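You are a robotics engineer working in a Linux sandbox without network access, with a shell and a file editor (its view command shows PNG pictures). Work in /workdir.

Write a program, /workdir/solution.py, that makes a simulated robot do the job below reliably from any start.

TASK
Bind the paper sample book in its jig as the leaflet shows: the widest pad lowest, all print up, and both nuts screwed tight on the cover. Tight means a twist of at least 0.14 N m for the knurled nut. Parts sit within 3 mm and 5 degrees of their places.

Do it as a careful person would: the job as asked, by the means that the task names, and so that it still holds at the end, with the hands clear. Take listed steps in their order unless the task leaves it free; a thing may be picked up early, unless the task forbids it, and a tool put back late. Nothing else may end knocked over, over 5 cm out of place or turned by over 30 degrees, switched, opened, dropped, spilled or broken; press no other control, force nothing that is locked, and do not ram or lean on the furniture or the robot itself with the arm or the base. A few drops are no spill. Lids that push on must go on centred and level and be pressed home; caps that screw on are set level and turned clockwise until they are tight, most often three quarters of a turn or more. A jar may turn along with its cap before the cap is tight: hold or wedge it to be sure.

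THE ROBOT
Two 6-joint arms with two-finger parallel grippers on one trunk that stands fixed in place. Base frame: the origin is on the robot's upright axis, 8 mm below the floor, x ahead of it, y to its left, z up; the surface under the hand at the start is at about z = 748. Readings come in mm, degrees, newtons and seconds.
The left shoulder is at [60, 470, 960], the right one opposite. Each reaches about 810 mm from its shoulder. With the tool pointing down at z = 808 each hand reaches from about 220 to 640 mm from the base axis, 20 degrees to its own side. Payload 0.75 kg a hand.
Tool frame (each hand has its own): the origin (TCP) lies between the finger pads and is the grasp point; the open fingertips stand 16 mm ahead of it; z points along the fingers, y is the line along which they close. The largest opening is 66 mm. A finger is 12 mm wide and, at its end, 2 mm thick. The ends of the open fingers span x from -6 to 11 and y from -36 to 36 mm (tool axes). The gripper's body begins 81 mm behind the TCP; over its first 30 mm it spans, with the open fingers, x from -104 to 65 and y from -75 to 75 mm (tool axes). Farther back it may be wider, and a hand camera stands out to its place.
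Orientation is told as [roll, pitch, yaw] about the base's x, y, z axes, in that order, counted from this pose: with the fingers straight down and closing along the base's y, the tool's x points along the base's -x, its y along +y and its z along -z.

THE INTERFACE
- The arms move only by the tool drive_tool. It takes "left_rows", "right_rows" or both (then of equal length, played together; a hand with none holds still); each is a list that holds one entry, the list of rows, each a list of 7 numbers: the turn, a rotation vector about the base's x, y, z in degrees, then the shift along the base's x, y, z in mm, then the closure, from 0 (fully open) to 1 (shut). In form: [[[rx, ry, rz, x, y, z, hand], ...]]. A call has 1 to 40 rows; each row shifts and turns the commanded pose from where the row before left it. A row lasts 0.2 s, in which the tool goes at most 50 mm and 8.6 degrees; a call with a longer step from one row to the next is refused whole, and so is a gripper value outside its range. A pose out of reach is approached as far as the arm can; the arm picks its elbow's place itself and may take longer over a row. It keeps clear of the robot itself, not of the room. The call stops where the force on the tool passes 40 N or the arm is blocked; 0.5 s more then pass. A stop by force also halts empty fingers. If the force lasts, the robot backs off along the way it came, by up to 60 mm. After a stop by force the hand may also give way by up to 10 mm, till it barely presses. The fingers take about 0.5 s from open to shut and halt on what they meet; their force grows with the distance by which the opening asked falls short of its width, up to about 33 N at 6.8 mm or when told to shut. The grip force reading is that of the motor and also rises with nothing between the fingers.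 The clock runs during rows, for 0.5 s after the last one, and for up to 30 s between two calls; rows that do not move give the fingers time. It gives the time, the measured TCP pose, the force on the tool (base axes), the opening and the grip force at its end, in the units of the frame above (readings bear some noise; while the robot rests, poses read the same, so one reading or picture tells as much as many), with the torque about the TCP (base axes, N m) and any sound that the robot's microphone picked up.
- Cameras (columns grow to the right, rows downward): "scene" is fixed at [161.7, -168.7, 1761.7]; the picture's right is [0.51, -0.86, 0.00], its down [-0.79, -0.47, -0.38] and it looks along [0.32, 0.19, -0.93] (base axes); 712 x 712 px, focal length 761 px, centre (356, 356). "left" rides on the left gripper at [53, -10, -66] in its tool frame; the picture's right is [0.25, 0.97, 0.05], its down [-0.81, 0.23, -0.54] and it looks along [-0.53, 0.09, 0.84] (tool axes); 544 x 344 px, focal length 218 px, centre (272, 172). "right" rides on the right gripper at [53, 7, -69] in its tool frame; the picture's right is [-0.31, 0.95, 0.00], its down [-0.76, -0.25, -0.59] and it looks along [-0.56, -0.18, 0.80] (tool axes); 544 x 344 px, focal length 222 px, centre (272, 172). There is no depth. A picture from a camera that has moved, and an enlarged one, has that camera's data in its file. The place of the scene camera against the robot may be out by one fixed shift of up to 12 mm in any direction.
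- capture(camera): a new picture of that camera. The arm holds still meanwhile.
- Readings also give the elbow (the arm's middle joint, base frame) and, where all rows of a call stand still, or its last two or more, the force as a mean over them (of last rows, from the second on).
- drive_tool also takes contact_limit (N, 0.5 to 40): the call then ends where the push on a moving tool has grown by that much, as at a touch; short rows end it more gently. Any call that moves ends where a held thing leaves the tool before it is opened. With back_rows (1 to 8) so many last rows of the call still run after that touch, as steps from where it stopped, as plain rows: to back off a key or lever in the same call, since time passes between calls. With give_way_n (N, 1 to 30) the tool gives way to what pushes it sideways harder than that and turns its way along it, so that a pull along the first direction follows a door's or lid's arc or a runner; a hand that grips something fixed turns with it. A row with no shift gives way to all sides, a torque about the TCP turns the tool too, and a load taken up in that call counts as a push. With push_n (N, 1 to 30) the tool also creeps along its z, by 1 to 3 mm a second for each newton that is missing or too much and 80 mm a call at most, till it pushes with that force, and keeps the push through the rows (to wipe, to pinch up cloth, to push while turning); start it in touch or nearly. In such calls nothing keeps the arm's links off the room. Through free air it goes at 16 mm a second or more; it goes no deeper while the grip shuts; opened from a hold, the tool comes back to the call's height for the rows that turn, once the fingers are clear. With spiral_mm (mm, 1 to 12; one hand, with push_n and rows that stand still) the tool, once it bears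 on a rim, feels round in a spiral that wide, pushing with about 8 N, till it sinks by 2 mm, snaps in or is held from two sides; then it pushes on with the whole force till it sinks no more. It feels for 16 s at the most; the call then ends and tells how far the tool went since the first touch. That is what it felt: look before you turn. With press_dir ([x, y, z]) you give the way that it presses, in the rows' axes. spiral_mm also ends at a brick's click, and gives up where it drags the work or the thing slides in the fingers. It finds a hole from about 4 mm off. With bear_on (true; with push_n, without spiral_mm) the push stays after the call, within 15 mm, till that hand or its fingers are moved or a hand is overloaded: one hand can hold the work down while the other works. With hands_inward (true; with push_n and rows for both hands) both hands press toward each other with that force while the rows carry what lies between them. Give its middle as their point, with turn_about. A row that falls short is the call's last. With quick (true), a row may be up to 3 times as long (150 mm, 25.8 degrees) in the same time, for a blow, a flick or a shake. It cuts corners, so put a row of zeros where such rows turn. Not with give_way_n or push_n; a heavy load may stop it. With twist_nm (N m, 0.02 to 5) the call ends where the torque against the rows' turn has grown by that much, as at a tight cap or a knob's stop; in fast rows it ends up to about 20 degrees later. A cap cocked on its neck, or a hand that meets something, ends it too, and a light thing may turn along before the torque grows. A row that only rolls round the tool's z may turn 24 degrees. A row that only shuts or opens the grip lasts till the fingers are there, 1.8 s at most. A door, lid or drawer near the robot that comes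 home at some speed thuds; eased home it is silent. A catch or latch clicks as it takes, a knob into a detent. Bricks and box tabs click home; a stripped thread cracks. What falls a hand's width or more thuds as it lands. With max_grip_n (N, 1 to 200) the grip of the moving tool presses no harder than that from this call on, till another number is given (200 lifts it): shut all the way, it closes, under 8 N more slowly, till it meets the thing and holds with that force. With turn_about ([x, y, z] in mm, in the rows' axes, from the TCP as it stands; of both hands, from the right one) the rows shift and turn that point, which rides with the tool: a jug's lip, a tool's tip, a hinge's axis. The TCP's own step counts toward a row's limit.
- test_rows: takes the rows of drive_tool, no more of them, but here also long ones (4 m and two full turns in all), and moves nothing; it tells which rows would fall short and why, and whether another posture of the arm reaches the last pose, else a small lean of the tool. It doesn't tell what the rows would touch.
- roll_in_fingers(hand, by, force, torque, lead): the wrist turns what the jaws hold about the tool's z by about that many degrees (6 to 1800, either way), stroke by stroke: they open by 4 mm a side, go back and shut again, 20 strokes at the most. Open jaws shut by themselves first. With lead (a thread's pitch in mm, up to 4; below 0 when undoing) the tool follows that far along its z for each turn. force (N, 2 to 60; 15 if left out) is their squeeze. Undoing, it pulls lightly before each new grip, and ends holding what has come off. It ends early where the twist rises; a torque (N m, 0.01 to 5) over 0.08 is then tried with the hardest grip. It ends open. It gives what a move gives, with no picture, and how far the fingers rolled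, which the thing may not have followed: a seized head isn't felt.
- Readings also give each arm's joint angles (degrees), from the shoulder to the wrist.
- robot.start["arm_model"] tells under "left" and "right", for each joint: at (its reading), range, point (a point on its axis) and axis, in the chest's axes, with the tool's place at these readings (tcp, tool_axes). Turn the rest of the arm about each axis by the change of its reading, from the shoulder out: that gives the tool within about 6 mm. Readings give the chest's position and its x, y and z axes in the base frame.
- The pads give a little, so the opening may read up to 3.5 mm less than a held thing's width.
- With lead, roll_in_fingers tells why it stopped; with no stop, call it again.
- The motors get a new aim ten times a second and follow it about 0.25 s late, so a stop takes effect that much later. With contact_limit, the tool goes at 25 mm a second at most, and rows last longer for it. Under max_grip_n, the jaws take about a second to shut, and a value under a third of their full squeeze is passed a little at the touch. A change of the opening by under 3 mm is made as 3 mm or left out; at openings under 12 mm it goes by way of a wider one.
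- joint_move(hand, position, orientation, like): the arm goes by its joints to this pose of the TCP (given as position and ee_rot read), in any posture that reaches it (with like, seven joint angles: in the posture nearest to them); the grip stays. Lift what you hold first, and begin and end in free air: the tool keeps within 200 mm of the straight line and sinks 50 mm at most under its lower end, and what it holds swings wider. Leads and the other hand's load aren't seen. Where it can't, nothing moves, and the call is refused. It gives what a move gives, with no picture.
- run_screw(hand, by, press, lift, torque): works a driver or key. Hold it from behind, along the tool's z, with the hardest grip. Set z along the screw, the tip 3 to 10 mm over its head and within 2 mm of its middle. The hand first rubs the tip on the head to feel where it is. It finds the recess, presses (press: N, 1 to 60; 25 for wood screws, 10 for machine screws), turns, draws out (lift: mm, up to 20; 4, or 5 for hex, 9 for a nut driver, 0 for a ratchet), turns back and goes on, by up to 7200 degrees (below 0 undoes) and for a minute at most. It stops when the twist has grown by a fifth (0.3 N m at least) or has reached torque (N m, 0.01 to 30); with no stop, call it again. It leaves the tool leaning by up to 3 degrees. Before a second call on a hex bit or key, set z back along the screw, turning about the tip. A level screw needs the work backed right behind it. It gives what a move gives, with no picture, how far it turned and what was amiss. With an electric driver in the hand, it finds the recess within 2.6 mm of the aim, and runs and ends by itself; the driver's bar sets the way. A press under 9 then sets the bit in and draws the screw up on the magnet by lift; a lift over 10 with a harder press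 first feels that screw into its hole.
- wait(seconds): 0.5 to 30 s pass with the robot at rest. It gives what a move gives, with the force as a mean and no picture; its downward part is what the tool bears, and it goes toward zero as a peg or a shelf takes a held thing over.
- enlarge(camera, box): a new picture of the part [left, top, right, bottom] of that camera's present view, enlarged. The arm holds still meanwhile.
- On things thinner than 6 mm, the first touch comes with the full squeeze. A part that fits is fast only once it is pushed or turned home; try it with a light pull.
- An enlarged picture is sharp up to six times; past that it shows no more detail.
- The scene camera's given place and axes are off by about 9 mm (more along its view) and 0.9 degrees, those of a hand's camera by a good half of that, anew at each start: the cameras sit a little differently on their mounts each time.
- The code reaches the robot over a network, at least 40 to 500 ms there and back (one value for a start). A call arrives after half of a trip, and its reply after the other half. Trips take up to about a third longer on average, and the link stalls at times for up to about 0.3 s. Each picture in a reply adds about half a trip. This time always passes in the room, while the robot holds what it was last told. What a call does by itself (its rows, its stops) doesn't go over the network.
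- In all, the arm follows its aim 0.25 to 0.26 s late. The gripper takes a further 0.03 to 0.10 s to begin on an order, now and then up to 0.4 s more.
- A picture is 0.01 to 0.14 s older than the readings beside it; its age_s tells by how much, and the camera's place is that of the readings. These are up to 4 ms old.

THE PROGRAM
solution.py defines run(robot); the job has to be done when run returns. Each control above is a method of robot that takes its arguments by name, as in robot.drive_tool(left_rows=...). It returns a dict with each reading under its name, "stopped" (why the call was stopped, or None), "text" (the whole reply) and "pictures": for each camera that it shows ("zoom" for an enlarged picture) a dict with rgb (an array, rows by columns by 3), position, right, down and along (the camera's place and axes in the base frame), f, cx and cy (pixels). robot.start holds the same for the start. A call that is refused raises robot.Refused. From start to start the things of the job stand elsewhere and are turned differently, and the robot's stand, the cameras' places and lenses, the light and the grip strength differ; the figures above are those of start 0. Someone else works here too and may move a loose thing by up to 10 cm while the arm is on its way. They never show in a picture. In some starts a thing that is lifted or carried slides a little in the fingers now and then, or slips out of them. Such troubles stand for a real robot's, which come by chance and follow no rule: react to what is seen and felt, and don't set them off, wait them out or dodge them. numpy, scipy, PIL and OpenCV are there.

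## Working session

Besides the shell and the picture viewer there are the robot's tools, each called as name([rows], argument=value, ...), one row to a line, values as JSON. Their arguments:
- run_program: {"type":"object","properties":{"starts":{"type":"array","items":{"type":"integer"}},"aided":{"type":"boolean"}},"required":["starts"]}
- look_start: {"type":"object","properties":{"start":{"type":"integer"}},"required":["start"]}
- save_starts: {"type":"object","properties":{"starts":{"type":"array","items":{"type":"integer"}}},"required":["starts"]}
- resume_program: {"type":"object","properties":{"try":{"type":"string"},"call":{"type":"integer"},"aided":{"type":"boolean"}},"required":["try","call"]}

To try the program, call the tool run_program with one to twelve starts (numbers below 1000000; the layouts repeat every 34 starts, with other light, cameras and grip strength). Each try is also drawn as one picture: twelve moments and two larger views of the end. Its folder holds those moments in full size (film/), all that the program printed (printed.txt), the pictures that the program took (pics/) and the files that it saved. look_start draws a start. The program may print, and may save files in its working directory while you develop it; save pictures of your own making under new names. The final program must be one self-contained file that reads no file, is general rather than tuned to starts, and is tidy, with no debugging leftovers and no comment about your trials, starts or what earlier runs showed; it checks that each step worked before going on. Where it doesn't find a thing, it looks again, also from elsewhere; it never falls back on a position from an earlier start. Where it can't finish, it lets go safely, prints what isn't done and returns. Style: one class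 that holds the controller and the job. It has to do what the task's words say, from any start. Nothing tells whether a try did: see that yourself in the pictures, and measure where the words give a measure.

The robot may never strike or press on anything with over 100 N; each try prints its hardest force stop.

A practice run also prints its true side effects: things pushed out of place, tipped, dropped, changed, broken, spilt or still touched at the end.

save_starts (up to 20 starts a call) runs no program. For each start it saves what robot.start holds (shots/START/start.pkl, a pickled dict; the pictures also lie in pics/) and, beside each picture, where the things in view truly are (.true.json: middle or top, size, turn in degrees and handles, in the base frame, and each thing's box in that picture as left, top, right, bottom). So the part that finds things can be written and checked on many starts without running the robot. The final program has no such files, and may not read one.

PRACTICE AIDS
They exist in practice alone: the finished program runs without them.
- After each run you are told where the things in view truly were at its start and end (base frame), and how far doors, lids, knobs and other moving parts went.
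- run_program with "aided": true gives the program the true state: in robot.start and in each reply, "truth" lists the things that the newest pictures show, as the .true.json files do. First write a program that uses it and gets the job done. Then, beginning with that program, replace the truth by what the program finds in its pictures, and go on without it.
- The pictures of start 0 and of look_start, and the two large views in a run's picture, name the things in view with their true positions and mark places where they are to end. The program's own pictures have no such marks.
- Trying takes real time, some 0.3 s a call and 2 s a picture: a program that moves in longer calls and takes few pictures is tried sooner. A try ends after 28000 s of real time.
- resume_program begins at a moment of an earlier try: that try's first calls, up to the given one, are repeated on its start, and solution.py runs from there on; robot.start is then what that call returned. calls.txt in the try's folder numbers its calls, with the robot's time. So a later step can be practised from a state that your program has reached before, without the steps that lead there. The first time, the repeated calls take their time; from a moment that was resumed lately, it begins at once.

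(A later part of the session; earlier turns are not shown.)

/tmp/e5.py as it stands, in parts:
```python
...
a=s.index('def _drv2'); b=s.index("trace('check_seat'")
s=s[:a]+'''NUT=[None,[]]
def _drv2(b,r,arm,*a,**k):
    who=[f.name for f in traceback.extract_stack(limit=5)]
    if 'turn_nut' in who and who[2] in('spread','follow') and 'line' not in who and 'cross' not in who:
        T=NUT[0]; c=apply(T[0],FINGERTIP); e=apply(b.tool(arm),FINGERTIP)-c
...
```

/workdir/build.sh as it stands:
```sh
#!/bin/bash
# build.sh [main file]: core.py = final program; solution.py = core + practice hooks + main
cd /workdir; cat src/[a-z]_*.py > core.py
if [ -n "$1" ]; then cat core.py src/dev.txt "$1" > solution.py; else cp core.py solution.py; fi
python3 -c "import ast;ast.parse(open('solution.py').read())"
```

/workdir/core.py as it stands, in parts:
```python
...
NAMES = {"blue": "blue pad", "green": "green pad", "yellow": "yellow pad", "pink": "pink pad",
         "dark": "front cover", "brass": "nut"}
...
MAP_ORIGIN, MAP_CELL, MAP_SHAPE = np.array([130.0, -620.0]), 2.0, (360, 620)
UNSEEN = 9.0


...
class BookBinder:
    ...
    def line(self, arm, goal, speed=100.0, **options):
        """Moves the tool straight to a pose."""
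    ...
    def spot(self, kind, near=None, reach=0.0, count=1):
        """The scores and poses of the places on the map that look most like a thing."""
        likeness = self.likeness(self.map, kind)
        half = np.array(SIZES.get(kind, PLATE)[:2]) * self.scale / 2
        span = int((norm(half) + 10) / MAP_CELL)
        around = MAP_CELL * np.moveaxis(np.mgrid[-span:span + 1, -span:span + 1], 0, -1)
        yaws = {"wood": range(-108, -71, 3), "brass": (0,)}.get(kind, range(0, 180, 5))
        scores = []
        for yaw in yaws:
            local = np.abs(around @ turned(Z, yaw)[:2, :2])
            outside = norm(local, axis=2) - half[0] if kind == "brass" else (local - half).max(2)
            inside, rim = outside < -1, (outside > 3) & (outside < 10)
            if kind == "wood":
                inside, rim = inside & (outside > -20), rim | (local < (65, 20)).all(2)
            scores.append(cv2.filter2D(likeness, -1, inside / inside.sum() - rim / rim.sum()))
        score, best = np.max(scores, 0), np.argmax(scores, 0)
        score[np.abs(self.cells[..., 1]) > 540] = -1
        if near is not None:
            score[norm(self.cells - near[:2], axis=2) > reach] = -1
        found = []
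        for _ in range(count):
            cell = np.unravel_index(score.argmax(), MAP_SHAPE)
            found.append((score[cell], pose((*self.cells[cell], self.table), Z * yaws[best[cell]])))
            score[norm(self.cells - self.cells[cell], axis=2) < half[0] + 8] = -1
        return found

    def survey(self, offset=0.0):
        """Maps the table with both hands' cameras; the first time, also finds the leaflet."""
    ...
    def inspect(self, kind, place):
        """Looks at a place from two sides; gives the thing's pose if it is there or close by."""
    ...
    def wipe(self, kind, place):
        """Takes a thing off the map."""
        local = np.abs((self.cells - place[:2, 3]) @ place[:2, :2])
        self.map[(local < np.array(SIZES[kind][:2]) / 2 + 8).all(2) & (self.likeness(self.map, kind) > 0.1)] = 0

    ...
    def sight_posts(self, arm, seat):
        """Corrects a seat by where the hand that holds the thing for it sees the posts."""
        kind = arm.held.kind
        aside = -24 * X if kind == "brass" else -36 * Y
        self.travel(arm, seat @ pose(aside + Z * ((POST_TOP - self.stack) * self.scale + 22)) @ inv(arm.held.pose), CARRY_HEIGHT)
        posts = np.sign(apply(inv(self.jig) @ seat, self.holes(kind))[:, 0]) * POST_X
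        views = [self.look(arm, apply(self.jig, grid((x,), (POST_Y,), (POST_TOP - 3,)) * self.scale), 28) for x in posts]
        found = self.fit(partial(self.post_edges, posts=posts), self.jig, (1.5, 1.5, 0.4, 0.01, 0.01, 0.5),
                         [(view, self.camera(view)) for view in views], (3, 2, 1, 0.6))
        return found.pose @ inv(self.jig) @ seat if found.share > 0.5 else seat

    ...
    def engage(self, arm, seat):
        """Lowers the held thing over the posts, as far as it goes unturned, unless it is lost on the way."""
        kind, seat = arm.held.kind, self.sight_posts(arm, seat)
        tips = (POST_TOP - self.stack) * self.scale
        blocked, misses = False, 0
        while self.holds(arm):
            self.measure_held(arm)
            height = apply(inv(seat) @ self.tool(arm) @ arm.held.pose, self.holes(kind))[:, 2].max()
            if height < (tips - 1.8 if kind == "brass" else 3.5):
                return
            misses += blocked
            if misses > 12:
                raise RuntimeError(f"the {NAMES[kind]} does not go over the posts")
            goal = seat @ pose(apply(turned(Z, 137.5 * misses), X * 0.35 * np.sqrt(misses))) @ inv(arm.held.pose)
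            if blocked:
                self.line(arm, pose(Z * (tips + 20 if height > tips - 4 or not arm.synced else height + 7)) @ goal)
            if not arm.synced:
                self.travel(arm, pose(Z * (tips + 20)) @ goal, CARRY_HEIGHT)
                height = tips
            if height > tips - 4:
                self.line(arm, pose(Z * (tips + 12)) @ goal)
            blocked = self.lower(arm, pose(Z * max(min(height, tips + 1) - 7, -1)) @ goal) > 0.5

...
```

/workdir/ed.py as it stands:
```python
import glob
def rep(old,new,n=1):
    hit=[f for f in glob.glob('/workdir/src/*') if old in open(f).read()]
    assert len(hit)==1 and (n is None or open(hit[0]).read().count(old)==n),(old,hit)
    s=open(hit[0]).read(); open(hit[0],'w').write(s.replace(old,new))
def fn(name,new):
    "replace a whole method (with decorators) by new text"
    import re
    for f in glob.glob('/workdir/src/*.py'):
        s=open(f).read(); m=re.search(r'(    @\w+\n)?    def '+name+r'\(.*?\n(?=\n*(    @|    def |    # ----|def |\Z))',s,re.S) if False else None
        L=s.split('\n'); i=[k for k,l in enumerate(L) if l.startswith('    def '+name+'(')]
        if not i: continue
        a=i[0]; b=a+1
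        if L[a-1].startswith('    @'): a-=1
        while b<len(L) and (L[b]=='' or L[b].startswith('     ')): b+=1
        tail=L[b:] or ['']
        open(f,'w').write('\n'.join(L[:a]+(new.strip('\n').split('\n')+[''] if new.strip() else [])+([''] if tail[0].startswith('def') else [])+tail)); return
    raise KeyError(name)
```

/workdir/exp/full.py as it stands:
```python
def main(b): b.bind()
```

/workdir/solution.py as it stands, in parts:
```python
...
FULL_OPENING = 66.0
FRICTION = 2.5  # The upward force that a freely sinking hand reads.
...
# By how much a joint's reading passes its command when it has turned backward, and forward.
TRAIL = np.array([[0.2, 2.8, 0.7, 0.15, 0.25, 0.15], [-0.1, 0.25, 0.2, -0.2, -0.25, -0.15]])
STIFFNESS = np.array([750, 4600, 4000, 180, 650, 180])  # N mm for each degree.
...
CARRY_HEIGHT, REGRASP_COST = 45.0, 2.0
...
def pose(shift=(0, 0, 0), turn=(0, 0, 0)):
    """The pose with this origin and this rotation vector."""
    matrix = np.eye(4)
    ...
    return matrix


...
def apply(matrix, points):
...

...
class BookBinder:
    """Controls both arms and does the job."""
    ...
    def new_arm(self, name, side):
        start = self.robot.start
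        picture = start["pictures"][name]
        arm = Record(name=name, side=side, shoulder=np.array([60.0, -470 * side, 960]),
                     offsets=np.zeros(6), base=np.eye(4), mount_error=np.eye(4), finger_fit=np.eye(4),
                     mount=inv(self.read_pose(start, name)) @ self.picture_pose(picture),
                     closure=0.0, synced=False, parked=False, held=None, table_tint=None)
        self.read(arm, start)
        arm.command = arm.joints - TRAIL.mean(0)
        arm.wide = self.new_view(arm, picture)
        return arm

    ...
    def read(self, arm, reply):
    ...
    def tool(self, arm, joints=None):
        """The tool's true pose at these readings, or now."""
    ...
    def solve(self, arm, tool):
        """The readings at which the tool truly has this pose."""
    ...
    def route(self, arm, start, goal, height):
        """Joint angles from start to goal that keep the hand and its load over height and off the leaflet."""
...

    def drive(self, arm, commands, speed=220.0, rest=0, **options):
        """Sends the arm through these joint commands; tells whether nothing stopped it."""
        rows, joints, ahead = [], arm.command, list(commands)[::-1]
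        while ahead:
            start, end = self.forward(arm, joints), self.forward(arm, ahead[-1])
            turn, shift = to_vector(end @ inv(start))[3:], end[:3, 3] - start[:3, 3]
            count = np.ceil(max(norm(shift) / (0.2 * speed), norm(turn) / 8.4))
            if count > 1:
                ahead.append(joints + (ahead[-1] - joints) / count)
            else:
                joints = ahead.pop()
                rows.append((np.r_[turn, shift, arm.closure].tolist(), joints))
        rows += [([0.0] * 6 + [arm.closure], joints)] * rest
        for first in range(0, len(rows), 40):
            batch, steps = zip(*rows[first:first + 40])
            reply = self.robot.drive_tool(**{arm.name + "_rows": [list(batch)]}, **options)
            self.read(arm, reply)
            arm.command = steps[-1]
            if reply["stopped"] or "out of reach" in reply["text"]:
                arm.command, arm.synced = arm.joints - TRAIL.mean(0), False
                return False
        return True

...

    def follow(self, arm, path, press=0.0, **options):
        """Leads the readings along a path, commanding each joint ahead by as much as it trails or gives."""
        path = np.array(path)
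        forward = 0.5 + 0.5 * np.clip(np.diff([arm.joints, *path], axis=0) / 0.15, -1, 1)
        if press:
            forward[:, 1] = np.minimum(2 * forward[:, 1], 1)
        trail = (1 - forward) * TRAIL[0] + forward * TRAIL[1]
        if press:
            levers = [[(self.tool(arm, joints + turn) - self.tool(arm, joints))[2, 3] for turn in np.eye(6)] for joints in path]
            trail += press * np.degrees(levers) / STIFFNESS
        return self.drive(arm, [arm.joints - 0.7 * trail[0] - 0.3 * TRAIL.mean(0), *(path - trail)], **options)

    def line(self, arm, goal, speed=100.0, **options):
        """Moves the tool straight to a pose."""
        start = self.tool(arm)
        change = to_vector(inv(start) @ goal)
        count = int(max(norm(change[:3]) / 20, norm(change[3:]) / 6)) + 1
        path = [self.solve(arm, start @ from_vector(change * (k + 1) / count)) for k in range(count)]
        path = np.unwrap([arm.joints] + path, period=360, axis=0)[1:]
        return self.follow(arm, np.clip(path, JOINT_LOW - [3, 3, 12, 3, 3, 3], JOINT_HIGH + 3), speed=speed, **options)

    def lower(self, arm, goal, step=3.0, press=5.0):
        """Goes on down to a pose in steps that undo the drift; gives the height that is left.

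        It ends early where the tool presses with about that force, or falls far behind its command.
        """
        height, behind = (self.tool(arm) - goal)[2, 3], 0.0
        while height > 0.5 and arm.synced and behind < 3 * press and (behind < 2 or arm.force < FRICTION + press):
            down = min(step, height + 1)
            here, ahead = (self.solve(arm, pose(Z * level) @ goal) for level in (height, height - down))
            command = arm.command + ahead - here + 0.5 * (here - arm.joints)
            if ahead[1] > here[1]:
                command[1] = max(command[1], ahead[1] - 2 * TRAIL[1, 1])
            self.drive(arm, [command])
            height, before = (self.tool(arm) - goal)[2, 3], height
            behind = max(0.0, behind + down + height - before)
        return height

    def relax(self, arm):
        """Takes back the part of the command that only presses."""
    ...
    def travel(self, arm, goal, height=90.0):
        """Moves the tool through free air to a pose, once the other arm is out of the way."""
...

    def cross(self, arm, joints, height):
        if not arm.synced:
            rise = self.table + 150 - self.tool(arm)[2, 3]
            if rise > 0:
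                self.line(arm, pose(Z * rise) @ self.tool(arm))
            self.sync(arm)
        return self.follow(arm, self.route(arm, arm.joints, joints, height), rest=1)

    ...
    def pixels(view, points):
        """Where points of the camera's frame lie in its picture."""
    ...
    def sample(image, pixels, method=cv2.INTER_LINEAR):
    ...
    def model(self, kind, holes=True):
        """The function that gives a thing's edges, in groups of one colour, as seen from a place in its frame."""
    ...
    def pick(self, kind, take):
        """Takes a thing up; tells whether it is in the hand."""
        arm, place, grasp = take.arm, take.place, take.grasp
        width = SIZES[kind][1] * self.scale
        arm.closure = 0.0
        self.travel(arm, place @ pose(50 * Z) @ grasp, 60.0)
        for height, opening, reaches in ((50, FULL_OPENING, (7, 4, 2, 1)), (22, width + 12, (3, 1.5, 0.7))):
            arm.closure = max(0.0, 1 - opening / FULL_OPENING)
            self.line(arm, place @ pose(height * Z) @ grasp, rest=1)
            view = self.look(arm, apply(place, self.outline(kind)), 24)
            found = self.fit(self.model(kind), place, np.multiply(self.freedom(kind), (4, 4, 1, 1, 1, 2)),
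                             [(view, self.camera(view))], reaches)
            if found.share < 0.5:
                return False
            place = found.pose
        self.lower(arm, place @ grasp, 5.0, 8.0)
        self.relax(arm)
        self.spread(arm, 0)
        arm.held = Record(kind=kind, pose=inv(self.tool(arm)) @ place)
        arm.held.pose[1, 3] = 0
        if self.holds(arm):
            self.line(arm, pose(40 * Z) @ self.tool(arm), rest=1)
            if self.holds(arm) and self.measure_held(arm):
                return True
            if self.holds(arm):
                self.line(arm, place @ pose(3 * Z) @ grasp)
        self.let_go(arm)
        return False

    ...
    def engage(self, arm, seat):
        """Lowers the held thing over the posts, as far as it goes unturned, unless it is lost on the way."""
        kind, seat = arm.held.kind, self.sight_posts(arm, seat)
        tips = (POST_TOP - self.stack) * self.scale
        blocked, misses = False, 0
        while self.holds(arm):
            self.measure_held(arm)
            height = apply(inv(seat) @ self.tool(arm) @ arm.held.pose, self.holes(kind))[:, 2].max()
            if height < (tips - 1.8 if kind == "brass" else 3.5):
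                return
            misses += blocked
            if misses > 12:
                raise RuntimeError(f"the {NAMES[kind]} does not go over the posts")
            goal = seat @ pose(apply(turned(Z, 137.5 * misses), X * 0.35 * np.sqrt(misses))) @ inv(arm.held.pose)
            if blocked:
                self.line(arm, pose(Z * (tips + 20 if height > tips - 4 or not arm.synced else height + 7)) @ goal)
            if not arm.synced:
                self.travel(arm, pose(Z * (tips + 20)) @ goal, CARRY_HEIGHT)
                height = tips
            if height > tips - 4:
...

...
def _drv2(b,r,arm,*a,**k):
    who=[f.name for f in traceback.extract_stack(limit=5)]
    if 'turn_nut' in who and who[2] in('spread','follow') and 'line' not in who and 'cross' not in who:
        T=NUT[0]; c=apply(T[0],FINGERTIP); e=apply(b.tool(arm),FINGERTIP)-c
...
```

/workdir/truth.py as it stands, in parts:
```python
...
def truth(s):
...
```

```bash
cd /workdir
cat > /tmp/e6.py <<'EOF'
import sys; sys.path.insert(0,'/workdir')
from ed import *
fn('sync','')
rep("closure=0.0, synced=False, parked","closure=0.0, parked")
rep("arm.command, arm.synced = arm.joints - TRAIL.mean(0), False","arm.command = arm.joints - TRAIL[1]")
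fn('follow','''
    def follow(self, arm, path, press=0.0, **options):
        """Leads the readings along a path, commanding each joint ahead by as much as it trails or gives."""
        path = np.array(path)
        forward = 0.5 + 0.5 * np.clip(np.diff([arm.joints, *path], axis=0) / 0.15, -1, 1)
        if press:
            forward[:, 1] = np.minimum(2 * forward[:, 1], 1)
        trail = (1 - forward) * TRAIL[0] + forward * TRAIL[1]
        if press:
            levers = [[(self.tool(arm, joints + turn) - self.tool(arm, joints))[2, 3] for turn in np.eye(6)]
                      for joints in path]
            return self.drive(arm, path - trail - press * np.degrees(levers) / STIFFNESS, **options)
        free = self.drive(arm, [arm.joints - 0.7 * trail[0] - 0.3 * TRAIL.mean(0), *(path - trail)], **options)
        arm.command = (arm.command + self.slack_command(arm)) / 2
        return free

    @staticmethod
    def slack_command(arm):
        """The command nearest to the present one that leaves a free arm at its readings."""
        return np.clip(arm.command, arm.joints - TRAIL[0], arm.joints - TRAIL[1])
''')
rep("speed=220.0, rest=0, **options","speed=220.0, **options")
rep("joints)] * rest","joints)] * 2")
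rep(", rest=1)",")",None) if False else None
import glob,re
for f in glob.glob('/workdir/src/*.py'):
    s=open(f).read(); open(f,'w').write(s.replace(", rest=1)",")"))
fn('spread','''
    def spread(self, arm, opening):
        """Opens or shuts the fingers, after taking back the part of the command that only presses."""
        self.drive(arm, [(3 * self.slack_command(arm) + arm.joints - TRAIL.mean(0)) / 4])
        arm.closure = float(np.clip(1 - opening / FULL_OPENING, 0, 1))
        self.drive(arm, [])
''')
fn('relax','')
for f in glob.glob('/workdir/src/*.py'):
    s=open(f).read(); open(f,'w').write(s.replace("        self.relax(arm)\n",""))
fn('cross','''
    def cross(self, arm, joints, height):
        return self.follow(arm, self.route(arm, arm.joints, joints, height))
''')
fn('lower','''
    def lower(self, arm, goal, step=3.0, press=5.0):
        """Goes on down to a pose in steps that undo the drift; gives the height that is left.

        It ends early where the tool presses with about that force, or falls far behind its command.
        """
        height, behind, free = (self.tool(arm) - goal)[2, 3], 0.0, True
        while height > 0.5 and free and behind < 3 * press and (behind < 2 or arm.force < FRICTION + press):
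            down = min(step, height + 1)
            here, ahead = (self.solve(arm, pose(Z * level) @ goal) for level in (height, height - down))
            command = arm.command + ahead - here + 0.5 * (here - arm.joints)
            if ahead[1] > here[1]:
                command[1] = max(command[1], min(ahead[1], arm.joints[1] + 0.3) - 3 * TRAIL[1, 1])
            free = self.drive(arm, [command])
            height, before = (self.tool(arm) - goal)[2, 3], height
            behind = max(0.0, behind + down + height - before)
        return height
''')
rep("if height > tips - 4 or not arm.synced else","if height > tips - 4 else")
rep('''            if not arm.synced:
                self.travel(arm, pose(Z * (tips + 20)) @ goal, CARRY_HEIGHT)
                height = tips
''','')
rep("TRAIL = np.array([[0.2, 2.8, 0.7, 0.15, 0.25, 0.15], [-0.1, 0.25, 0.2, -0.2, -0.25, -0.15]])","TRAIL = np.array([[0.2, 2.9, 0.8, 0.2, 0.25, 0.15], [-0.15, 0.25, 0.05, -0.2, -0.25, -0.15]])")
rep("if 'turn_nut' in who and who[2] in('spread','follow') and","if 'turn_nut' in who and (who[2]=='follow' or who[2]=='spread' and not len(a[0])) and")
EOF
python3 /tmp/e6.py; ./build.sh exp/full.py
cat > exp/brass.py <<'EOF'
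import sys,pickle,glob; sys.path.insert(0,'/workdir')
import solution as S; from solution import *; from mont import mont
b=BookBinder.__new__(BookBinder)
def load(f):
    d=pickle.load(open(f,'rb')); b.scale,b.stack=d['scale'],d['stack']
    d['views']=[(Record(**{**v,'rgb':v['rgb'].astype(np.float32)}),c) for v,c in d['views']]; return Record(**d)
if __name__=='__main__':
    for f in sorted(glob.glob('/workdir/runs/02[89]*/d*.pkl')):
        d=load(f); v,c=d.views[0]
        if d.kind=='brass':
            p=b.sample(v.rgb,b.pixels(v,apply(inv(c)@d.result,b.model('brass')(Z*100)[0][:48,2])));p=p[np.argsort(p[:,0])]; print(f[14:],p[[4,24,43]].round().tolist())
EOF
python3 exp/brass.py; grep -h "fit \|holes" runs/029*/log.txt | sed -n '1,75p' | cut -c1-110 | grep -v sight_jig
```

```text
028_start7/d0533_measure.pkl [[173.0, 151.0, 40.0], [200.0, 175.0, 48.0], [214.0, 193.0, 62.0]]
028_start7/d0537_pick.pkl [[16.0, 13.0, 0.0], [26.0, 26.0, 7.0], [114.0, 96.0, 25.0]]
028_start7/d0539_pick.pkl [[13.0, 11.0, 0.0], [19.0, 16.0, 1.0], [52.0, 44.0, 4.0]]
028_start7/d0548_measure_held.pkl [[1.0, 0.0, 0.0], [8.0, 5.0, 0.0], [20.0, 15.0, 3.0]]
028_start7/d0551_measure_held.pkl [[4.0, 4.0, 0.0], [15.0, 13.0, 3.0], [22.0, 17.0, 1.0]]
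028_start7/d0562_measure_held.pkl [[6.0, 4.0, 0.0], [17.0, 13.0, 2.0], [29.0, 26.0, 4.0]]
028_start7/d0571_check_seat.pkl [[61.0, 51.0, 9.0], [69.0, 57.0, 14.0], [84.0, 72.0, 14.0]]
029_start7/d0533_measure.pkl [[173.0, 151.0, 40.0], [200.0, 175.0, 48.0], [214.0, 198.0, 65.0]]
029_start7/d0538_pick.pkl [[22.0, 17.0, 0.0], [44.0, 32.0, 3.0], [78.0, 58.0, 11.0]]
029_start7/d0540_pick.pkl [[23.0, 17.0, 0.0], [35.0, 25.0, 2.0], [48.0, 36.0, 3.0]]
029_start7/d0547_measure_held.pkl [[8.0, 4.0, 0.0], [18.0, 12.0, 0.0], [77.0, 57.0, 10.0]]
029_start7/d0551_measure_held.pkl [[19.0, 12.0, 0.0], [132.0, 98.0, 21.0], [205.0, 161.0, 40.0]]
029_start7/d0556_measure_held.pkl [[92.0, 70.0, 13.0], [130.0, 98.0, 22.0], [205.0, 162.0, 43.0]]
029_start7/d0562_measure_held.pkl [[29.0, 22.0, 1.0], [83.0, 63.0, 12.0], [147.0, 112.0, 25.0]]
029_start7/d0570_measure_held.pkl [[10.0, 7.0, 2.0], [87.0, 65.0, 12.0], [206.0, 160.0, 40.0]]
029_start7/d0579_check_seat.pkl [[77.0, 59.0, 10.0], [86.0, 63.0, 11.0], [109.0, 83.0, 17.0]]
029_start7/d0685_check_seat.pkl [[83.0, 62.0, 12.0], [93.0, 70.0, 14.0], [117.0, 90.0, 21.0]]
029_start7/d0800_check_seat.pkl [[94.0, 70.0, 11.0], [154.0, 118.0, 26.0], [169.0, 131.0, 30.0]]
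029_start7/d0847_check_seat.pkl [[112.0, 84.0, 18.0], [166.0, 129.0, 29.0], [183.0, 142.0, 34.0]]
029_start7/d0852_measure.pkl [[103.0, 79.0, 16.0], [121.0, 90.0, 19.0], [144.0, 110.0, 24.0]]
029_start7/d0855_pick.pkl [[43.0, 33.0, 3.0], [63.0, 49.0, 9.0], [69.0, 53.0, 10.0]]
029_start7/d0857_pick.pkl [[37.0, 28.0, 2.0], [57.0, 44.0, 6.0], [72.0, 56.0, 11.0]]
029_start7/d0865_measure_held.pkl [[51.0, 40.0, 6.0], [62.0, 47.0, 8.0], [73.0, 54.0, 10.0]]
029_start7/d0868_measure_held.pkl [[136.0, 102.0, 22.0], [182.0, 139.0, 33.0], [220.0, 181.0, 56.0]]
029_start7/d0873_measure_held.pkl [[142.0, 109.0, 25.0], [189.0, 147.0, 35.0], [230.0, 191.0, 60.0]]
029_start7/d0879_measure_held.pkl [[141.0, 107.0, 24.0], [189.0, 146.0, 36.0], [228.0, 186.0, 53.0]]
029_start7/d0884_measure_held.pkl [[144.0, 108.0, 26.0], [191.0, 147.0, 35.0], [229.0, 180.0, 44.0]]
029_start7/d0890_measure_held.pkl [[129.0, 97.0, 22.0], [175.0, 136.0, 32.0], [213.0, 171.0, 46.0]]
029_start7/d0896_measure_held.pkl [[142.0, 108.0, 23.0], [188.0, 145.0, 35.0], [233.0, 189.0, 53.0]]
029_start7/d0903_measure_held.pkl [[130.0, 98.0, 22.0], [174.0, 133.0, 31.0], [212.0, 173.0, 50.0]]
029_start7/d0912_check_seat.pkl [[147.0, 112.0, 25.0], [170.0, 131.0, 30.0], [199.0, 155.0, 37.0]]
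029_start7/d0986_check_seat.pkl [[59.0, 50.0, 9.0], [69.0, 60.0, 14.0], [76.0, 62.0, 12.0]]
029_start7/d1112_check_seat.pkl [[68.0, 62.0, 14.0], [71.0, 62.0, 14.0], [74.0, 64.0, 18.0]]
[533 704s]   fit 1 measure share 0.91 hits 128 moved [-1.61  0.51  1.47 -0.08 -0.72 -0.  ]
[538 721s]   fit 2 pick share 0.83 hits 63 moved [ 0.36 -0.38 -1.59 -0.22 -0.1  -0.  ]
[540 723s]   fit 3 pick share 0.74 hits 56 moved [-0.35  0.34 -0.17  0.08  0.36  0.  ]
[547 730s]   fit 4 measure_held share 0.70 hits 39 moved [ 0.11 -0.16  0.51 -1.11  0.67 -0.  ]
[547 730s]   fit 5 measure_held share 0.70 hits 39 moved [ 0.11 -0.16  0.51 -1.11  0.68 -0.  ]
[549 740s]      holes [-24.18  -1.28  15.97] lag2 2.66 Fz -1.7 follow
[550 740s]   fit 6 sight_posts share 0.55 hits 16 moved [1.02 1.09 0.04 0.   0.   0.06]
[551 740s]   fit 7 measure_held share 0.79 hits 46 moved [ 0.42  0.15 -0.92  0.73 -1.02  0.  ]
[551 740s]   fit 8 measure_held share 0.79 hits 46 moved [ 0.42  0.15 -0.92  0.73 -1.02  0.  ]
[552 742s]      holes [-1.46 -2.66  7.82] lag2 1.02 Fz -0.3 follow
[553 742s]      holes [-1.13 -2.66  4.  ] lag2 1.29 Fz 1.6 lower
[554 743s]      holes [-0.19 -2.79 -0.28] lag2 1.16 Fz 5.4 lower
[555 744s]      holes [ 1.64 -2.85 -0.83] lag2 0.83 Fz 10.4 lower
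[556 744s]   fit 9 measure_held share 0.72 hits 41 moved [ 1.14 -1.34  1.34 -5.1  -4.11  0.  ]
[556 744s]   fit 10 measure_held share 0.74 hits 42 moved [ 1.2  -1.31  1.34 -4.98 -4.36 -0.  ]
[557 746s]      holes [-0.46 -2.7  15.64] lag2 1.61 Fz -0.1 follow
[558 747s]      holes [ 0.76 -3.88 13.25] lag2 3.82 Fz -0.7 follow
[559 748s]      holes [-1.2  -2.68  4.36] lag2 1.47 Fz 2.3 lower
[560 748s]      holes [-0.38 -2.02  0.81] lag2 1.04 Fz 9.7 lower
[561 749s]      holes [ 1.25 -2.12  0.32] lag2 0.71 Fz 14.4 lower
[562 749s]   fit 11 measure_held share 0.75 hits 42 moved [-0.46 -0.09 -0.16 -0.83  1.55  0.  ]
[562 749s]   fit 12 measure_held share 0.75 hits 42 moved [-0.46 -0.09 -0.16 -0.83  1.55  0.  ]
[563 751s]      holes [ 0.68 -4.   16.81] lag2 4.17 Fz -2.4 follow
[564 752s]      holes [ 1.71 -4.26 13.44] lag2 3.65 Fz -1.7 follow
[565 753s]      holes [-0.53 -1.52  3.26] lag2 1.64 Fz -0.9 lower
[566 754s]      holes [-0.34 -1.82  0.58] lag2 1.09 Fz 8.5 lower
[567 755s]      holes [ 1.98 -2.84 -0.58] lag2 0.88 Fz 13.0 lower
[568 756s]      holes [ 1.03 -3.26 -4.06] lag2 0.46 Fz 11.8 lower
[569 756s]      holes [ 0.93 -3.28 -4.16] lag2 0.18 Fz 10.5 lower
[570 756s]   fit 13 measure_held share 0.68 hits 38 moved [-0.29  0.47  1.37  1.82 -1.93  0.  ]
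[570 756s]   fit 14 measure_held share 0.65 hits 37 moved [-0.57  0.28  1.28  0.89 -0.75  0.  ]
[579 767s]   fit 17 check_seat share 0.99 hits 135 moved [-0.11  1.37  2.08  0.22  0.56 -0.  ]
[685 1065s]   fit 20 check_seat share 0.97 hits 137 moved [-0.45  1.13 -1.7  -0.05 -0.57  0.  ]
[800 1227s]   fit 23 check_seat share 0.90 hits 129 moved [ 0.52  1.75 -3.07  2.7   0.94  0.  ]
[847 1297s]   fit 26 check_seat share 0.92 hits 133 moved [ 0.35  1.39 -3.86  2.46  0.67  0.  ]
[852 1305s]   fit 27 measure share 0.99 hits 141 moved [ 0.49 -0.96 -0.23  0.05  0.53 -0.  ]
[855 1315s]   fit 28 pick share 1.00 hits 76 moved [ 0.28  0.09 -0.8   0.06 -0.32  0.  ]
[857 1316s]   fit 29 pick share 1.00 hits 76 moved [-0.16  0.12 -0.03 -0.01 -0.03  0.  ]
[865 1324s]   fit 30 measure_held share 0.98 hits 56 moved [ 0.3   0.02  0.53 -0.25 -0.28 -0.  ]
[865 1324s]   fit 31 measure_held share 0.98 hits 56 moved [ 0.31  0.02  0.5  -0.25 -0.29 -0.  ]
[866 1333s]      holes [-24.51  -7.83  22.39] lag2 2.45 Fz -1.0 follow
[867 1333s]   fit 32 sight_posts share 0.50 hits 14 moved [ 0.32  1.07  0.12 -0.    0.   -0.12]
[868 1333s]   fit 33 measure_held share 0.77 hits 43 moved [ 0.12  0.01 -0.38 -0.25 -0.18  0.  ]
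[868 1333s]   fit 34 measure_held share 0.77 hits 43 moved [ 0.12  0.01 -0.38 -0.25 -0.18  0.  ]
[869 1335s]      holes [-1.44 -6.16  7.91] lag2 1.60 Fz 0.4 follow
[870 1336s]      holes [-0.39 -3.8   2.33] lag2 1.87 Fz 1.7 lower
[871 1336s]      holes [ 0.49 -3.74 -1.03] lag2 1.38 Fz 9.7 lower
[872 1337s]      holes [ 1.11 -3.6  -1.04] lag2 0.51 Fz 13.6 lower
[873 1337s]   fit 35 measure_held share 0.73 hits 41 moved [-0.16 -0.01  0.1  -0.01  0.64 -0.  ]
[873 1337s]   fit 36 measure_held share 0.72 hits 41 moved [-0.17 -0.06  0.11 -0.23  0.65  0.  ]
[874 1339s]      holes [ 0.4  -5.16 17.43] lag2 4.29 Fz -3.1 follow
[875 1340s]      holes [ 2.41 -6.87 22.38] lag2 3.60 Fz -0.8 follow
[876 1341s]      holes [-2.82 -1.92  3.84] lag2 1.99 Fz 0.2 lower
[877 1342s]      holes [-2.41 -1.55 -1.03] lag2 0.84 Fz 7.0 lower
[878 1343s]      holes [-1.03 -2.18 -1.1 ] lag2 0.50 Fz 10.9 lower
[879 1343s]   fit 37 measure_held share 0.79 hits 45 moved [ 1.05  0.2  -0.27  0.69 -4.45  0.  ]
[879 1343s]   fit 38 measure_held share 0.71 hits 40 moved [ 0.42  0.06 -0.22  0.15 -1.77  0.  ]
[880 1344s]      holes [-1.49 -6.91 13.65] lag2 3.14 Fz 0.5 follow
[881 1345s]      holes [ 0.72 -8.04  9.37] lag2 6.21 Fz -2.7 follow
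[882 1346s]      holes [-1.72 -5.16 -1.06] lag2 1.50 Fz 10.8 lower
[883 1347s]      holes [-1.19 -5.26 -1.24] lag2 0.71 Fz 16.0 lower
[884 1347s]   fit 39 measure_held share 0.72 hits 41 moved [-0.86 -0.14  0.45 -0.47  3.4  -0.  ]
[884 1347s]   fit 40 measure_held share 0.72 hits 41 moved [-0.86 -0.14  0.45 -0.46  3.4  -0.  ]
[885 1349s]      holes [ 0.33 -5.05 16.46] lag2 4.75 Fz -2.7 follow
[886 1350s]      holes [ 1.62 -5.45 15.04] lag2 4.12 Fz -2.2 follow
[887 1351s]      holes [-0.69 -2.5   1.31] lag2 1.92 Fz 1.6 lower
[888 1352s]      holes [-0.79 -2.52 -0.99] lag2 0.98 Fz 8.1 lower
[889 1353s]      holes [ 1.45 -2.82 -1.5 ] lag2 0.61 Fz 14.1 lower
[890 1353s]   fit 41 measure_held share 0.82 hits 45 moved [-0.41 -0.14  0.78 -0.17  1.18 -0.  ]
[890 1353s]   fit 42 measure_held share 0.82 hits 45 moved [-0.41 -0.14  0.78 -0.18  1.18 -0.  ]
[891 1355s]      holes [-0.41 -5.34 17.51] lag2 4.27 Fz -2.5 follow
[892 1356s]      holes [ 0.88 -6.93 17.18] lag2 3.73 Fz -1.4 follow
[893 1357s]      holes [-0.81 -4.28  8.98] lag2 1.76 Fz 2.1 lower
[894 1357s]      holes [-2.23 -2.15 -0.52] lag2 1.39 Fz 5.2 lower
[895 1358s]      holes [-0.2  -2.81 -0.53] lag2 0.42 Fz 14.2 lower
```

```bash
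cd /workdir; cat > /tmp/e7.py <<'EOF'
import sys; sys.path.insert(0,'/workdir')
from ed import *
rep('''        likeness = self.likeness(self.map, kind)
        half =''','''        likeness = self.likeness(self.map, kind)
        if kind == "brass":
            likeness = 0.4 * likeness + 0.6 * (1 - self.likeness(self.map, "table"))
        half =''')
fn('find','''
    def find(self, kind, near):
        """Measures the pose of a loose thing; of two nuts, the one nearer to a place."""
        empty = []
        for offset in (0.0, 40.0, None):
            places = [(score, place) for score, place in self.spot(kind, count=4) if score > FAINT[kind == "brass"]]
            for _, place in sorted(places, key=lambda found: norm(found[1][:3, 3] - near) / 3000 - min(found[0], 0.5)):
                if all(norm(place[:3, 3] - other) > 20 for other in empty):
                    found = self.inspect(kind, place)
                    if found is not None:
                        return found
                    empty.append(place[:3, 3])
            if offset is not None:
                self.survey(offset)
        raise RuntimeError(f"the {NAMES[kind]} was not found")
''')
rep("UNSEEN = 9.0","UNSEEN = 9.0\nFAINT = (0.12, 0.35)")
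rep('''        score[np.abs(self.cells[..., 1]) > 540] = -1
''','''        score[np.abs(self.cells[..., 1]) > 520] = -1
        if self.leaflet:
            score[(self.cells - self.jig[:2, 3]) @ self.jig[:2, 1] < -185] = -1
''')
rep(".all(2) & (self.likeness(self.map, kind) > 0.1)] = 0",".all(2) & (self.likeness(self.map, \"wood\") < 0.5)] = 0")
rep("self.line(arm, pose(Z * (tips + 12)) @ goal)","self.line(arm, pose(Z * (tips + 15)) @ goal)")
rep("(tips + 20 if height","(tips + 24 if height")
rep("self.scale + 22))","self.scale + 26))")
EOF
python3 /tmp/e7.py; ./build.sh exp/full.py; python3 - <<'EOF'
import sys; sys.path.insert(0,'/workdir')
from core import *; from truth import *
L=[]
for s in range(34):
    T=truth(s)+truth(s+34)
    if not T: continue
    bb=[t for t in T if t['name']=='back board'][0]; J=pose((*bb['centre'][:2],0),Z*bb['yaw'])
    L+=[(*apply(inv(J),t['centre'])[:2],*t['centre'][:2]) for t in T if t['name'] in('front cover','knurled nut','sample pad')]
print(np.min(L,0),np.max(L,0))
EOF
```

```text
[-369.68848489 -181.33388044  249.         -431.        ] [396.94686633 248.58231956 714.         434.        ]
```

run_program(starts=[1,2,4,5,6,10], aided=true)

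```text
start 1: the program ran to its end; ended at 1023 s after 586 calls; force stops 0; side effects: sb back tipped; sb back was pushed out of place; picture: runs/030_start1/film.png
truly, at the start (base frame, mm): sample pad middle [332.0, -96.0, 740.0], turned 32.0 degrees; sample pad middle [327.0, 98.0, 748.0], turned 97.0 degrees; sample pad middle [545.0, 198.0, 753.0], turned 77.0 degrees; sample pad middle [519.0, -370.0, 740.0], turned 107.0 degrees; front cover middle [598.0, 215.0, 737.0], turned -91.0 degrees; knurled nut middle [520.0, -120.0, 742.0], turned 36.0 degrees; knurled nut middle [599.0, -284.0, 742.0], turned 79.0 degrees; back board middle [458.0, -42.0, 769.0], turned -92.0 degrees; paper rest middle [447.0, 204.0, 742.0], turned -92.0 degrees; paper rest middle [383.0, -284.0, 741.0], turned -92.0 degrees
truly, at the end (base frame, mm): sample pad middle [513.0, -57.0, 768.0], turned -90.0 degrees; sample pad middle [522.0, -57.0, 764.0], turned -90.0 degrees; sample pad middle [531.0, -56.0, 759.0], turned -90.0 degrees; sample pad middle [539.0, -56.0, 755.0], turned -90.0 degrees; front cover middle [545.0, -57.0, 751.0], turned -90.0 degrees; knurled nut middle [599.0, -284.0, 742.0], turned 79.0 degrees; small leg frame middle [383.0, -733.0, 793.0], turned -93.0 degrees; dinosaur skull middle [272.0, -692.0, 763.0], turned -93.0 degrees; neck frill middle [327.0, -730.0, 779.0], turned -93.0 degrees; large leg frame middle [440.0, -736.0, 798.0], turned -93.0 degrees; leg holder middle [355.0, -731.0, 743.0], turned -93.0 degrees; horn piece middle [268.0, -786.0, 768.0], turned -93.0 degrees
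Stopped: a nut came off its post. Not done: fastening the left nut, fastening the right nut.

start 2: the program ran to its end; ended at 337 s after 162 calls; force stops 0; side effects: none; picture: runs/030_start2/film.png
truly, at the start (base frame, mm): sample pad middle [537.0, -62.0, 748.0], turned 91.0 degrees; sample pad middle [348.0, 102.0, 752.0], turned -2.0 degrees; sample pad middle [521.0, 130.0, 760.0], turned 136.0 degrees; sample pad middle [537.0, -332.0, 748.0], turned 10.0 degrees; front cover middle [400.0, 305.0, 745.0], turned 143.0 degrees; knurled nut middle [286.0, -11.0, 750.0], turned 45.0 degrees; knurled nut middle [346.0, -421.0, 750.0], turned -142.0 degrees; back board middle [438.0, -33.0, 778.0], turned -95.0 degrees; paper rest middle [351.0, -271.0, 749.0], turned -95.0 degrees; paper rest middle [468.0, 249.0, 749.0], turned 57.0 degrees
truly, at the end (base frame, mm): sample pad middle [582.0, -400.0, 748.0], turned 25.0 degrees; sample pad middle [348.0, 102.0, 752.0], turned -2.0 degrees; sample pad middle [521.0, 130.0, 760.0], turned 136.0 degrees; sample pad middle [537.0, -332.0, 748.0], turned 10.0 degrees; front cover middle [400.0, 305.0, 745.0], turned 143.0 degrees; knurled nut middle [286.0, -11.0, 750.0], turned 45.0 degrees; knurled nut middle [346.0, -421.0, 750.0], turned -142.0 degrees; rocket fin middle [303.0, 635.0, 772.0], turned -85.0 degrees; rocket fin middle [251.0, 630.0, 772.0], turned -85.0 degrees; rocket fin middle [355.0, 640.0, 772.0], turned -85.0 degrees; rocket fin middle [200.0, 626.0, 772.0], turned -85.0 degrees; dinosaur skull middle [296.0, -680.0, 773.0], turned -109.0 degrees; fin holder middle [277.0, 633.0, 749.0], turned -85.0 degrees; neck frill middle [341.0, -736.0, 789.0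], turned -109.0 degrees; small leg frame middle [398.0, -755.0, 804.0], turned -109.0 degrees; large leg frame middle [455.0, -775.0, 809.0], turned -109.0 degrees
Stopped: the blue pad was not found. Not done: adding the blue pad, adding the green pad, adding the yellow pad, adding the pink pad, adding the front cover, fastening the left nut, fastening the right nut.

start 4: the program ran to its end; ended at 991 s after 553 calls; force stops 0; side effects: none; picture: runs/030_start4/film.png
truly, at the start (base frame, mm): sample pad middle [506.0, -236.0, 737.0], turned -80.0 degrees; sample pad middle [259.0, 258.0, 749.0], turned -89.0 degrees; sample pad middle [518.0, 303.0, 745.0], turned -87.0 degrees; sample pad middle [302.0, -180.0, 737.0], turned -19.0 degrees; front cover middle [390.0, 260.0, 746.0], turned 98.0 degrees; knurled nut middle [249.0, 47.0, 739.0], turned -15.0 degrees; knurled nut middle [289.0, -19.0, 739.0], turned -79.0 degrees; paper rest middle [385.0, 260.0, 738.0], turned -82.0 degrees; back board middle [409.0, -25.0, 766.0], turned -88.0 degrees; paper rest middle [346.0, -313.0, 738.0], turned -69.0 degrees; leaflet middle [662.0, -14.0, 872.0], turned -88.0 degrees
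truly, at the end (base frame, mm): sample pad middle [409.0, -26.0, 748.0], turned -87.0 degrees; sample pad middle [412.0, -26.0, 758.0], turned -87.0 degrees; sample pad middle [415.0, -26.0, 767.0], turned -87.0 degrees; sample pad middle [417.0, -26.0, 776.0], turned -88.0 degrees; front cover middle [420.0, -26.0, 783.0], turned -88.0 degrees; knurled nut middle [249.0, 47.0, 739.0], turned -15.0 degrees; knurled nut middle [289.0, -19.0, 739.0], turned -79.0 degrees; small leg frame middle [400.0, -675.0, 792.0], turned -87.0 degrees; neck frill middle [341.0, -678.0, 778.0], turned -87.0 degrees; dinosaur skull middle [280.0, -645.0, 762.0], turned -87.0 degrees; large leg frame middle [458.0, -671.0, 797.0], turned -87.0 degrees; leg holder middle [370.0, -677.0, 740.0], turned -87.0 degrees; fin holder middle [237.0, 674.0, 739.0], turned -98.0 degrees; horn piece middle [286.0, -743.0, 766.0], turned -87.0 degrees; paper rest middle [346.0, -313.0, 738.0], turned -69.0 degrees
Stopped: the nut was not found. Not done: fastening the left nut, fastening the right nut.

start 5: the program ran to its end; ended at 2108 s after 1152 calls; force stops 0; side effects: none; picture: runs/030_start5/film.png
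truly, at the start (base frame, mm): sample pad middle [485.0, -271.0, 761.0], turned -140.0 degrees; sample pad middle [392.0, 320.0, 761.0], turned 86.0 degrees; sample pad middle [522.0, 293.0, 758.0], turned -159.0 degrees; sample pad middle [370.0, 100.0, 749.0], turned 79.0 degrees; front cover middle [552.0, 157.0, 750.0], turned 92.0 degrees; knurled nut middle [292.0, -151.0, 751.0], turned 17.0 degrees; knurled nut middle [491.0, -81.0, 751.0], turned -35.0 degrees; back board middle [482.0, 94.0, 780.0], turned -92.0 degrees; paper rest middle [488.0, -209.0, 750.0], turned -116.0 degrees; paper rest middle [475.0, 376.0, 750.0], turned -94.0 degrees
truly, at the end (base frame, mm): sample pad middle [482.0, 94.0, 761.0], turned -93.0 degrees; sample pad middle [485.0, 94.0, 771.0], turned -93.0 degrees; sample pad middle [488.0, 94.0, 780.0], turned -92.0 degrees; sample pad middle [491.0, 93.0, 790.0], turned -92.0 degrees; front cover middle [494.0, 94.0, 797.0], turned -92.0 degrees; knurled nut middle [496.0, 40.0, 806.0], turned 0.0 degrees; small leg frame middle [461.0, -597.0, 805.0], turned -66.0 degrees; dinosaur skull middle [337.0, -612.0, 774.0], turned -66.0 degrees; neck frill middle [407.0, -622.0, 790.0], turned -66.0 degrees; large leg frame middle [516.0, -573.0, 810.0], turned -66.0 degrees; horn piece middle [377.0, -703.0, 779.0], turned -66.0 degrees; leg holder middle [434.0, -610.0, 752.0], turned -66.0 degrees; paper rest middle [475.0, 376.0, 750.0], turned -94.0 degrees; rocket fin middle [388.0, 739.0, 774.0], turned -138.0 degrees; rocket fin middle [353.0, 778.0, 774.0], turned -138.0 degrees
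The book is bound and both nuts are tight.

start 6: the program ran to its end; ended at 2060 s after 954 calls; force stops 0; side effects: none; picture: runs/030_start6/film.png
truly, at the start (base frame, mm): sample pad middle [304.0, -300.0, 762.0], turned 124.0 degrees; sample pad middle [482.0, 256.0, 763.0], turned 113.0 degrees; sample pad middle [564.0, 335.0, 753.0], turned -128.0 degrees; sample pad middle [290.0, -116.0, 762.0], turned 83.0 degrees; front cover middle [401.0, -247.0, 761.0], turned 79.0 degrees; knurled nut middle [541.0, -84.0, 755.0], turned 92.0 degrees; back board middle [443.0, 0.0, 783.0], turned -97.0 degrees; paper rest middle [434.0, 307.0, 754.0], turned -106.0 degrees; paper rest middle [393.0, -285.0, 754.0], turned -98.0 degrees; leaflet middle [686.0, -32.0, 882.0], turned -97.0 degrees
truly, at the end (base frame, mm): sample pad middle [443.0, 0.0, 765.0], turned -97.0 degrees; sample pad middle [446.0, 0.0, 774.0], turned -97.0 degrees; sample pad middle [449.0, -1.0, 784.0], turned -97.0 degrees; sample pad middle [452.0, -2.0, 794.0], turned -97.0 degrees; front cover middle [455.0, -2.0, 801.0], turned -97.0 degrees; knurled nut middle [453.0, -56.0, 810.0], turned 16.0 degrees; small leg frame middle [391.0, -708.0, 809.0], turned -87.0 degrees; dinosaur skull middle [268.0, -676.0, 778.0], turned -87.0 degrees; large leg frame middle [451.0, -705.0, 814.0], turned -87.0 degrees; neck frill middle [330.0, -711.0, 794.0], turned -87.0 degrees; leg holder middle [360.0, -710.0, 756.0], turned -87.0 degrees; horn piece middle [273.0, -777.0, 783.0], turned -87.0 degrees; paper rest middle [393.0, -285.0, 754.0], turned -98.0 degrees; paper rest middle [434.0, 307.0, 754.0], turned -106.0 degrees
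The book is bound and both nuts are tight.

start 10: the program ran to its end; ended at 740 s after 376 calls; force stops 1, the hardest at 80 N; side effects: none; picture: runs/030_start10/film.png
truly, at the start (base frame, mm): sample pad middle [353.0, -139.0, 759.0], turned 140.0 degrees; sample pad middle [288.0, 369.0, 759.0], turned -84.0 degrees; sample pad middle [579.0, 381.0, 753.0], turned 12.0 degrees; sample pad middle [302.0, 59.0, 747.0], turned -88.0 degrees; front cover middle [391.0, 360.0, 754.0], turned 47.0 degrees; knurled nut middle [484.0, -80.0, 749.0], turned -127.0 degrees; knurled nut middle [536.0, 87.0, 749.0], turned 111.0 degrees; back board middle [408.0, 75.0, 776.0], turned -87.0 degrees; paper rest middle [400.0, 316.0, 748.0], turned -106.0 degrees; paper rest middle [360.0, -185.0, 749.0], turned -92.0 degrees; leaflet middle [672.0, 74.0, 872.0], turned -88.0 degrees; rocket fin middle [229.0, 702.0, 773.0], turned -93.0 degrees; rocket fin middle [175.0, 705.0, 773.0], turned -93.0 degrees
truly, at the end (base frame, mm): sample pad middle [408.0, 74.0, 759.0], turned -87.0 degrees; sample pad middle [411.0, 75.0, 768.0], turned -87.0 degrees; sample pad middle [414.0, 74.0, 777.0], turned -87.0 degrees; sample pad middle [417.0, 75.0, 787.0], turned -87.0 degrees; front cover middle [420.0, 74.0, 797.0], turned -87.0 degrees; knurled nut middle [484.0, -80.0, 749.0], turned -127.0 degrees; knurled nut middle [536.0, 87.0, 749.0], turned 111.0 degrees; horn piece middle [344.0, -592.0, 776.0], turned -142.0 degrees; neck frill middle [428.0, -602.0, 788.0], turned -142.0 degrees; dinosaur skull middle [421.0, -533.0, 771.0], turned -142.0 degrees; small leg frame middle [463.0, -648.0, 802.0], turned -142.0 degrees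; large leg frame middle [499.0, -694.0, 807.0], turned -142.0 degrees; leg holder middle [446.0, -625.0, 751.0], turned -142.0 degrees; rocket fin middle [229.0, 702.0, 773.0], turned -93.0 degrees; rocket fin middle [175.0, 705.0, 773.0], turned -93.0 degrees; paper rest middle [400.0, 316.0, 748.0], turned -106.0 degrees
Stopped: there is no place to look from. Not done: adding the front cover, fastening the left nut, fastening the right nut.
```

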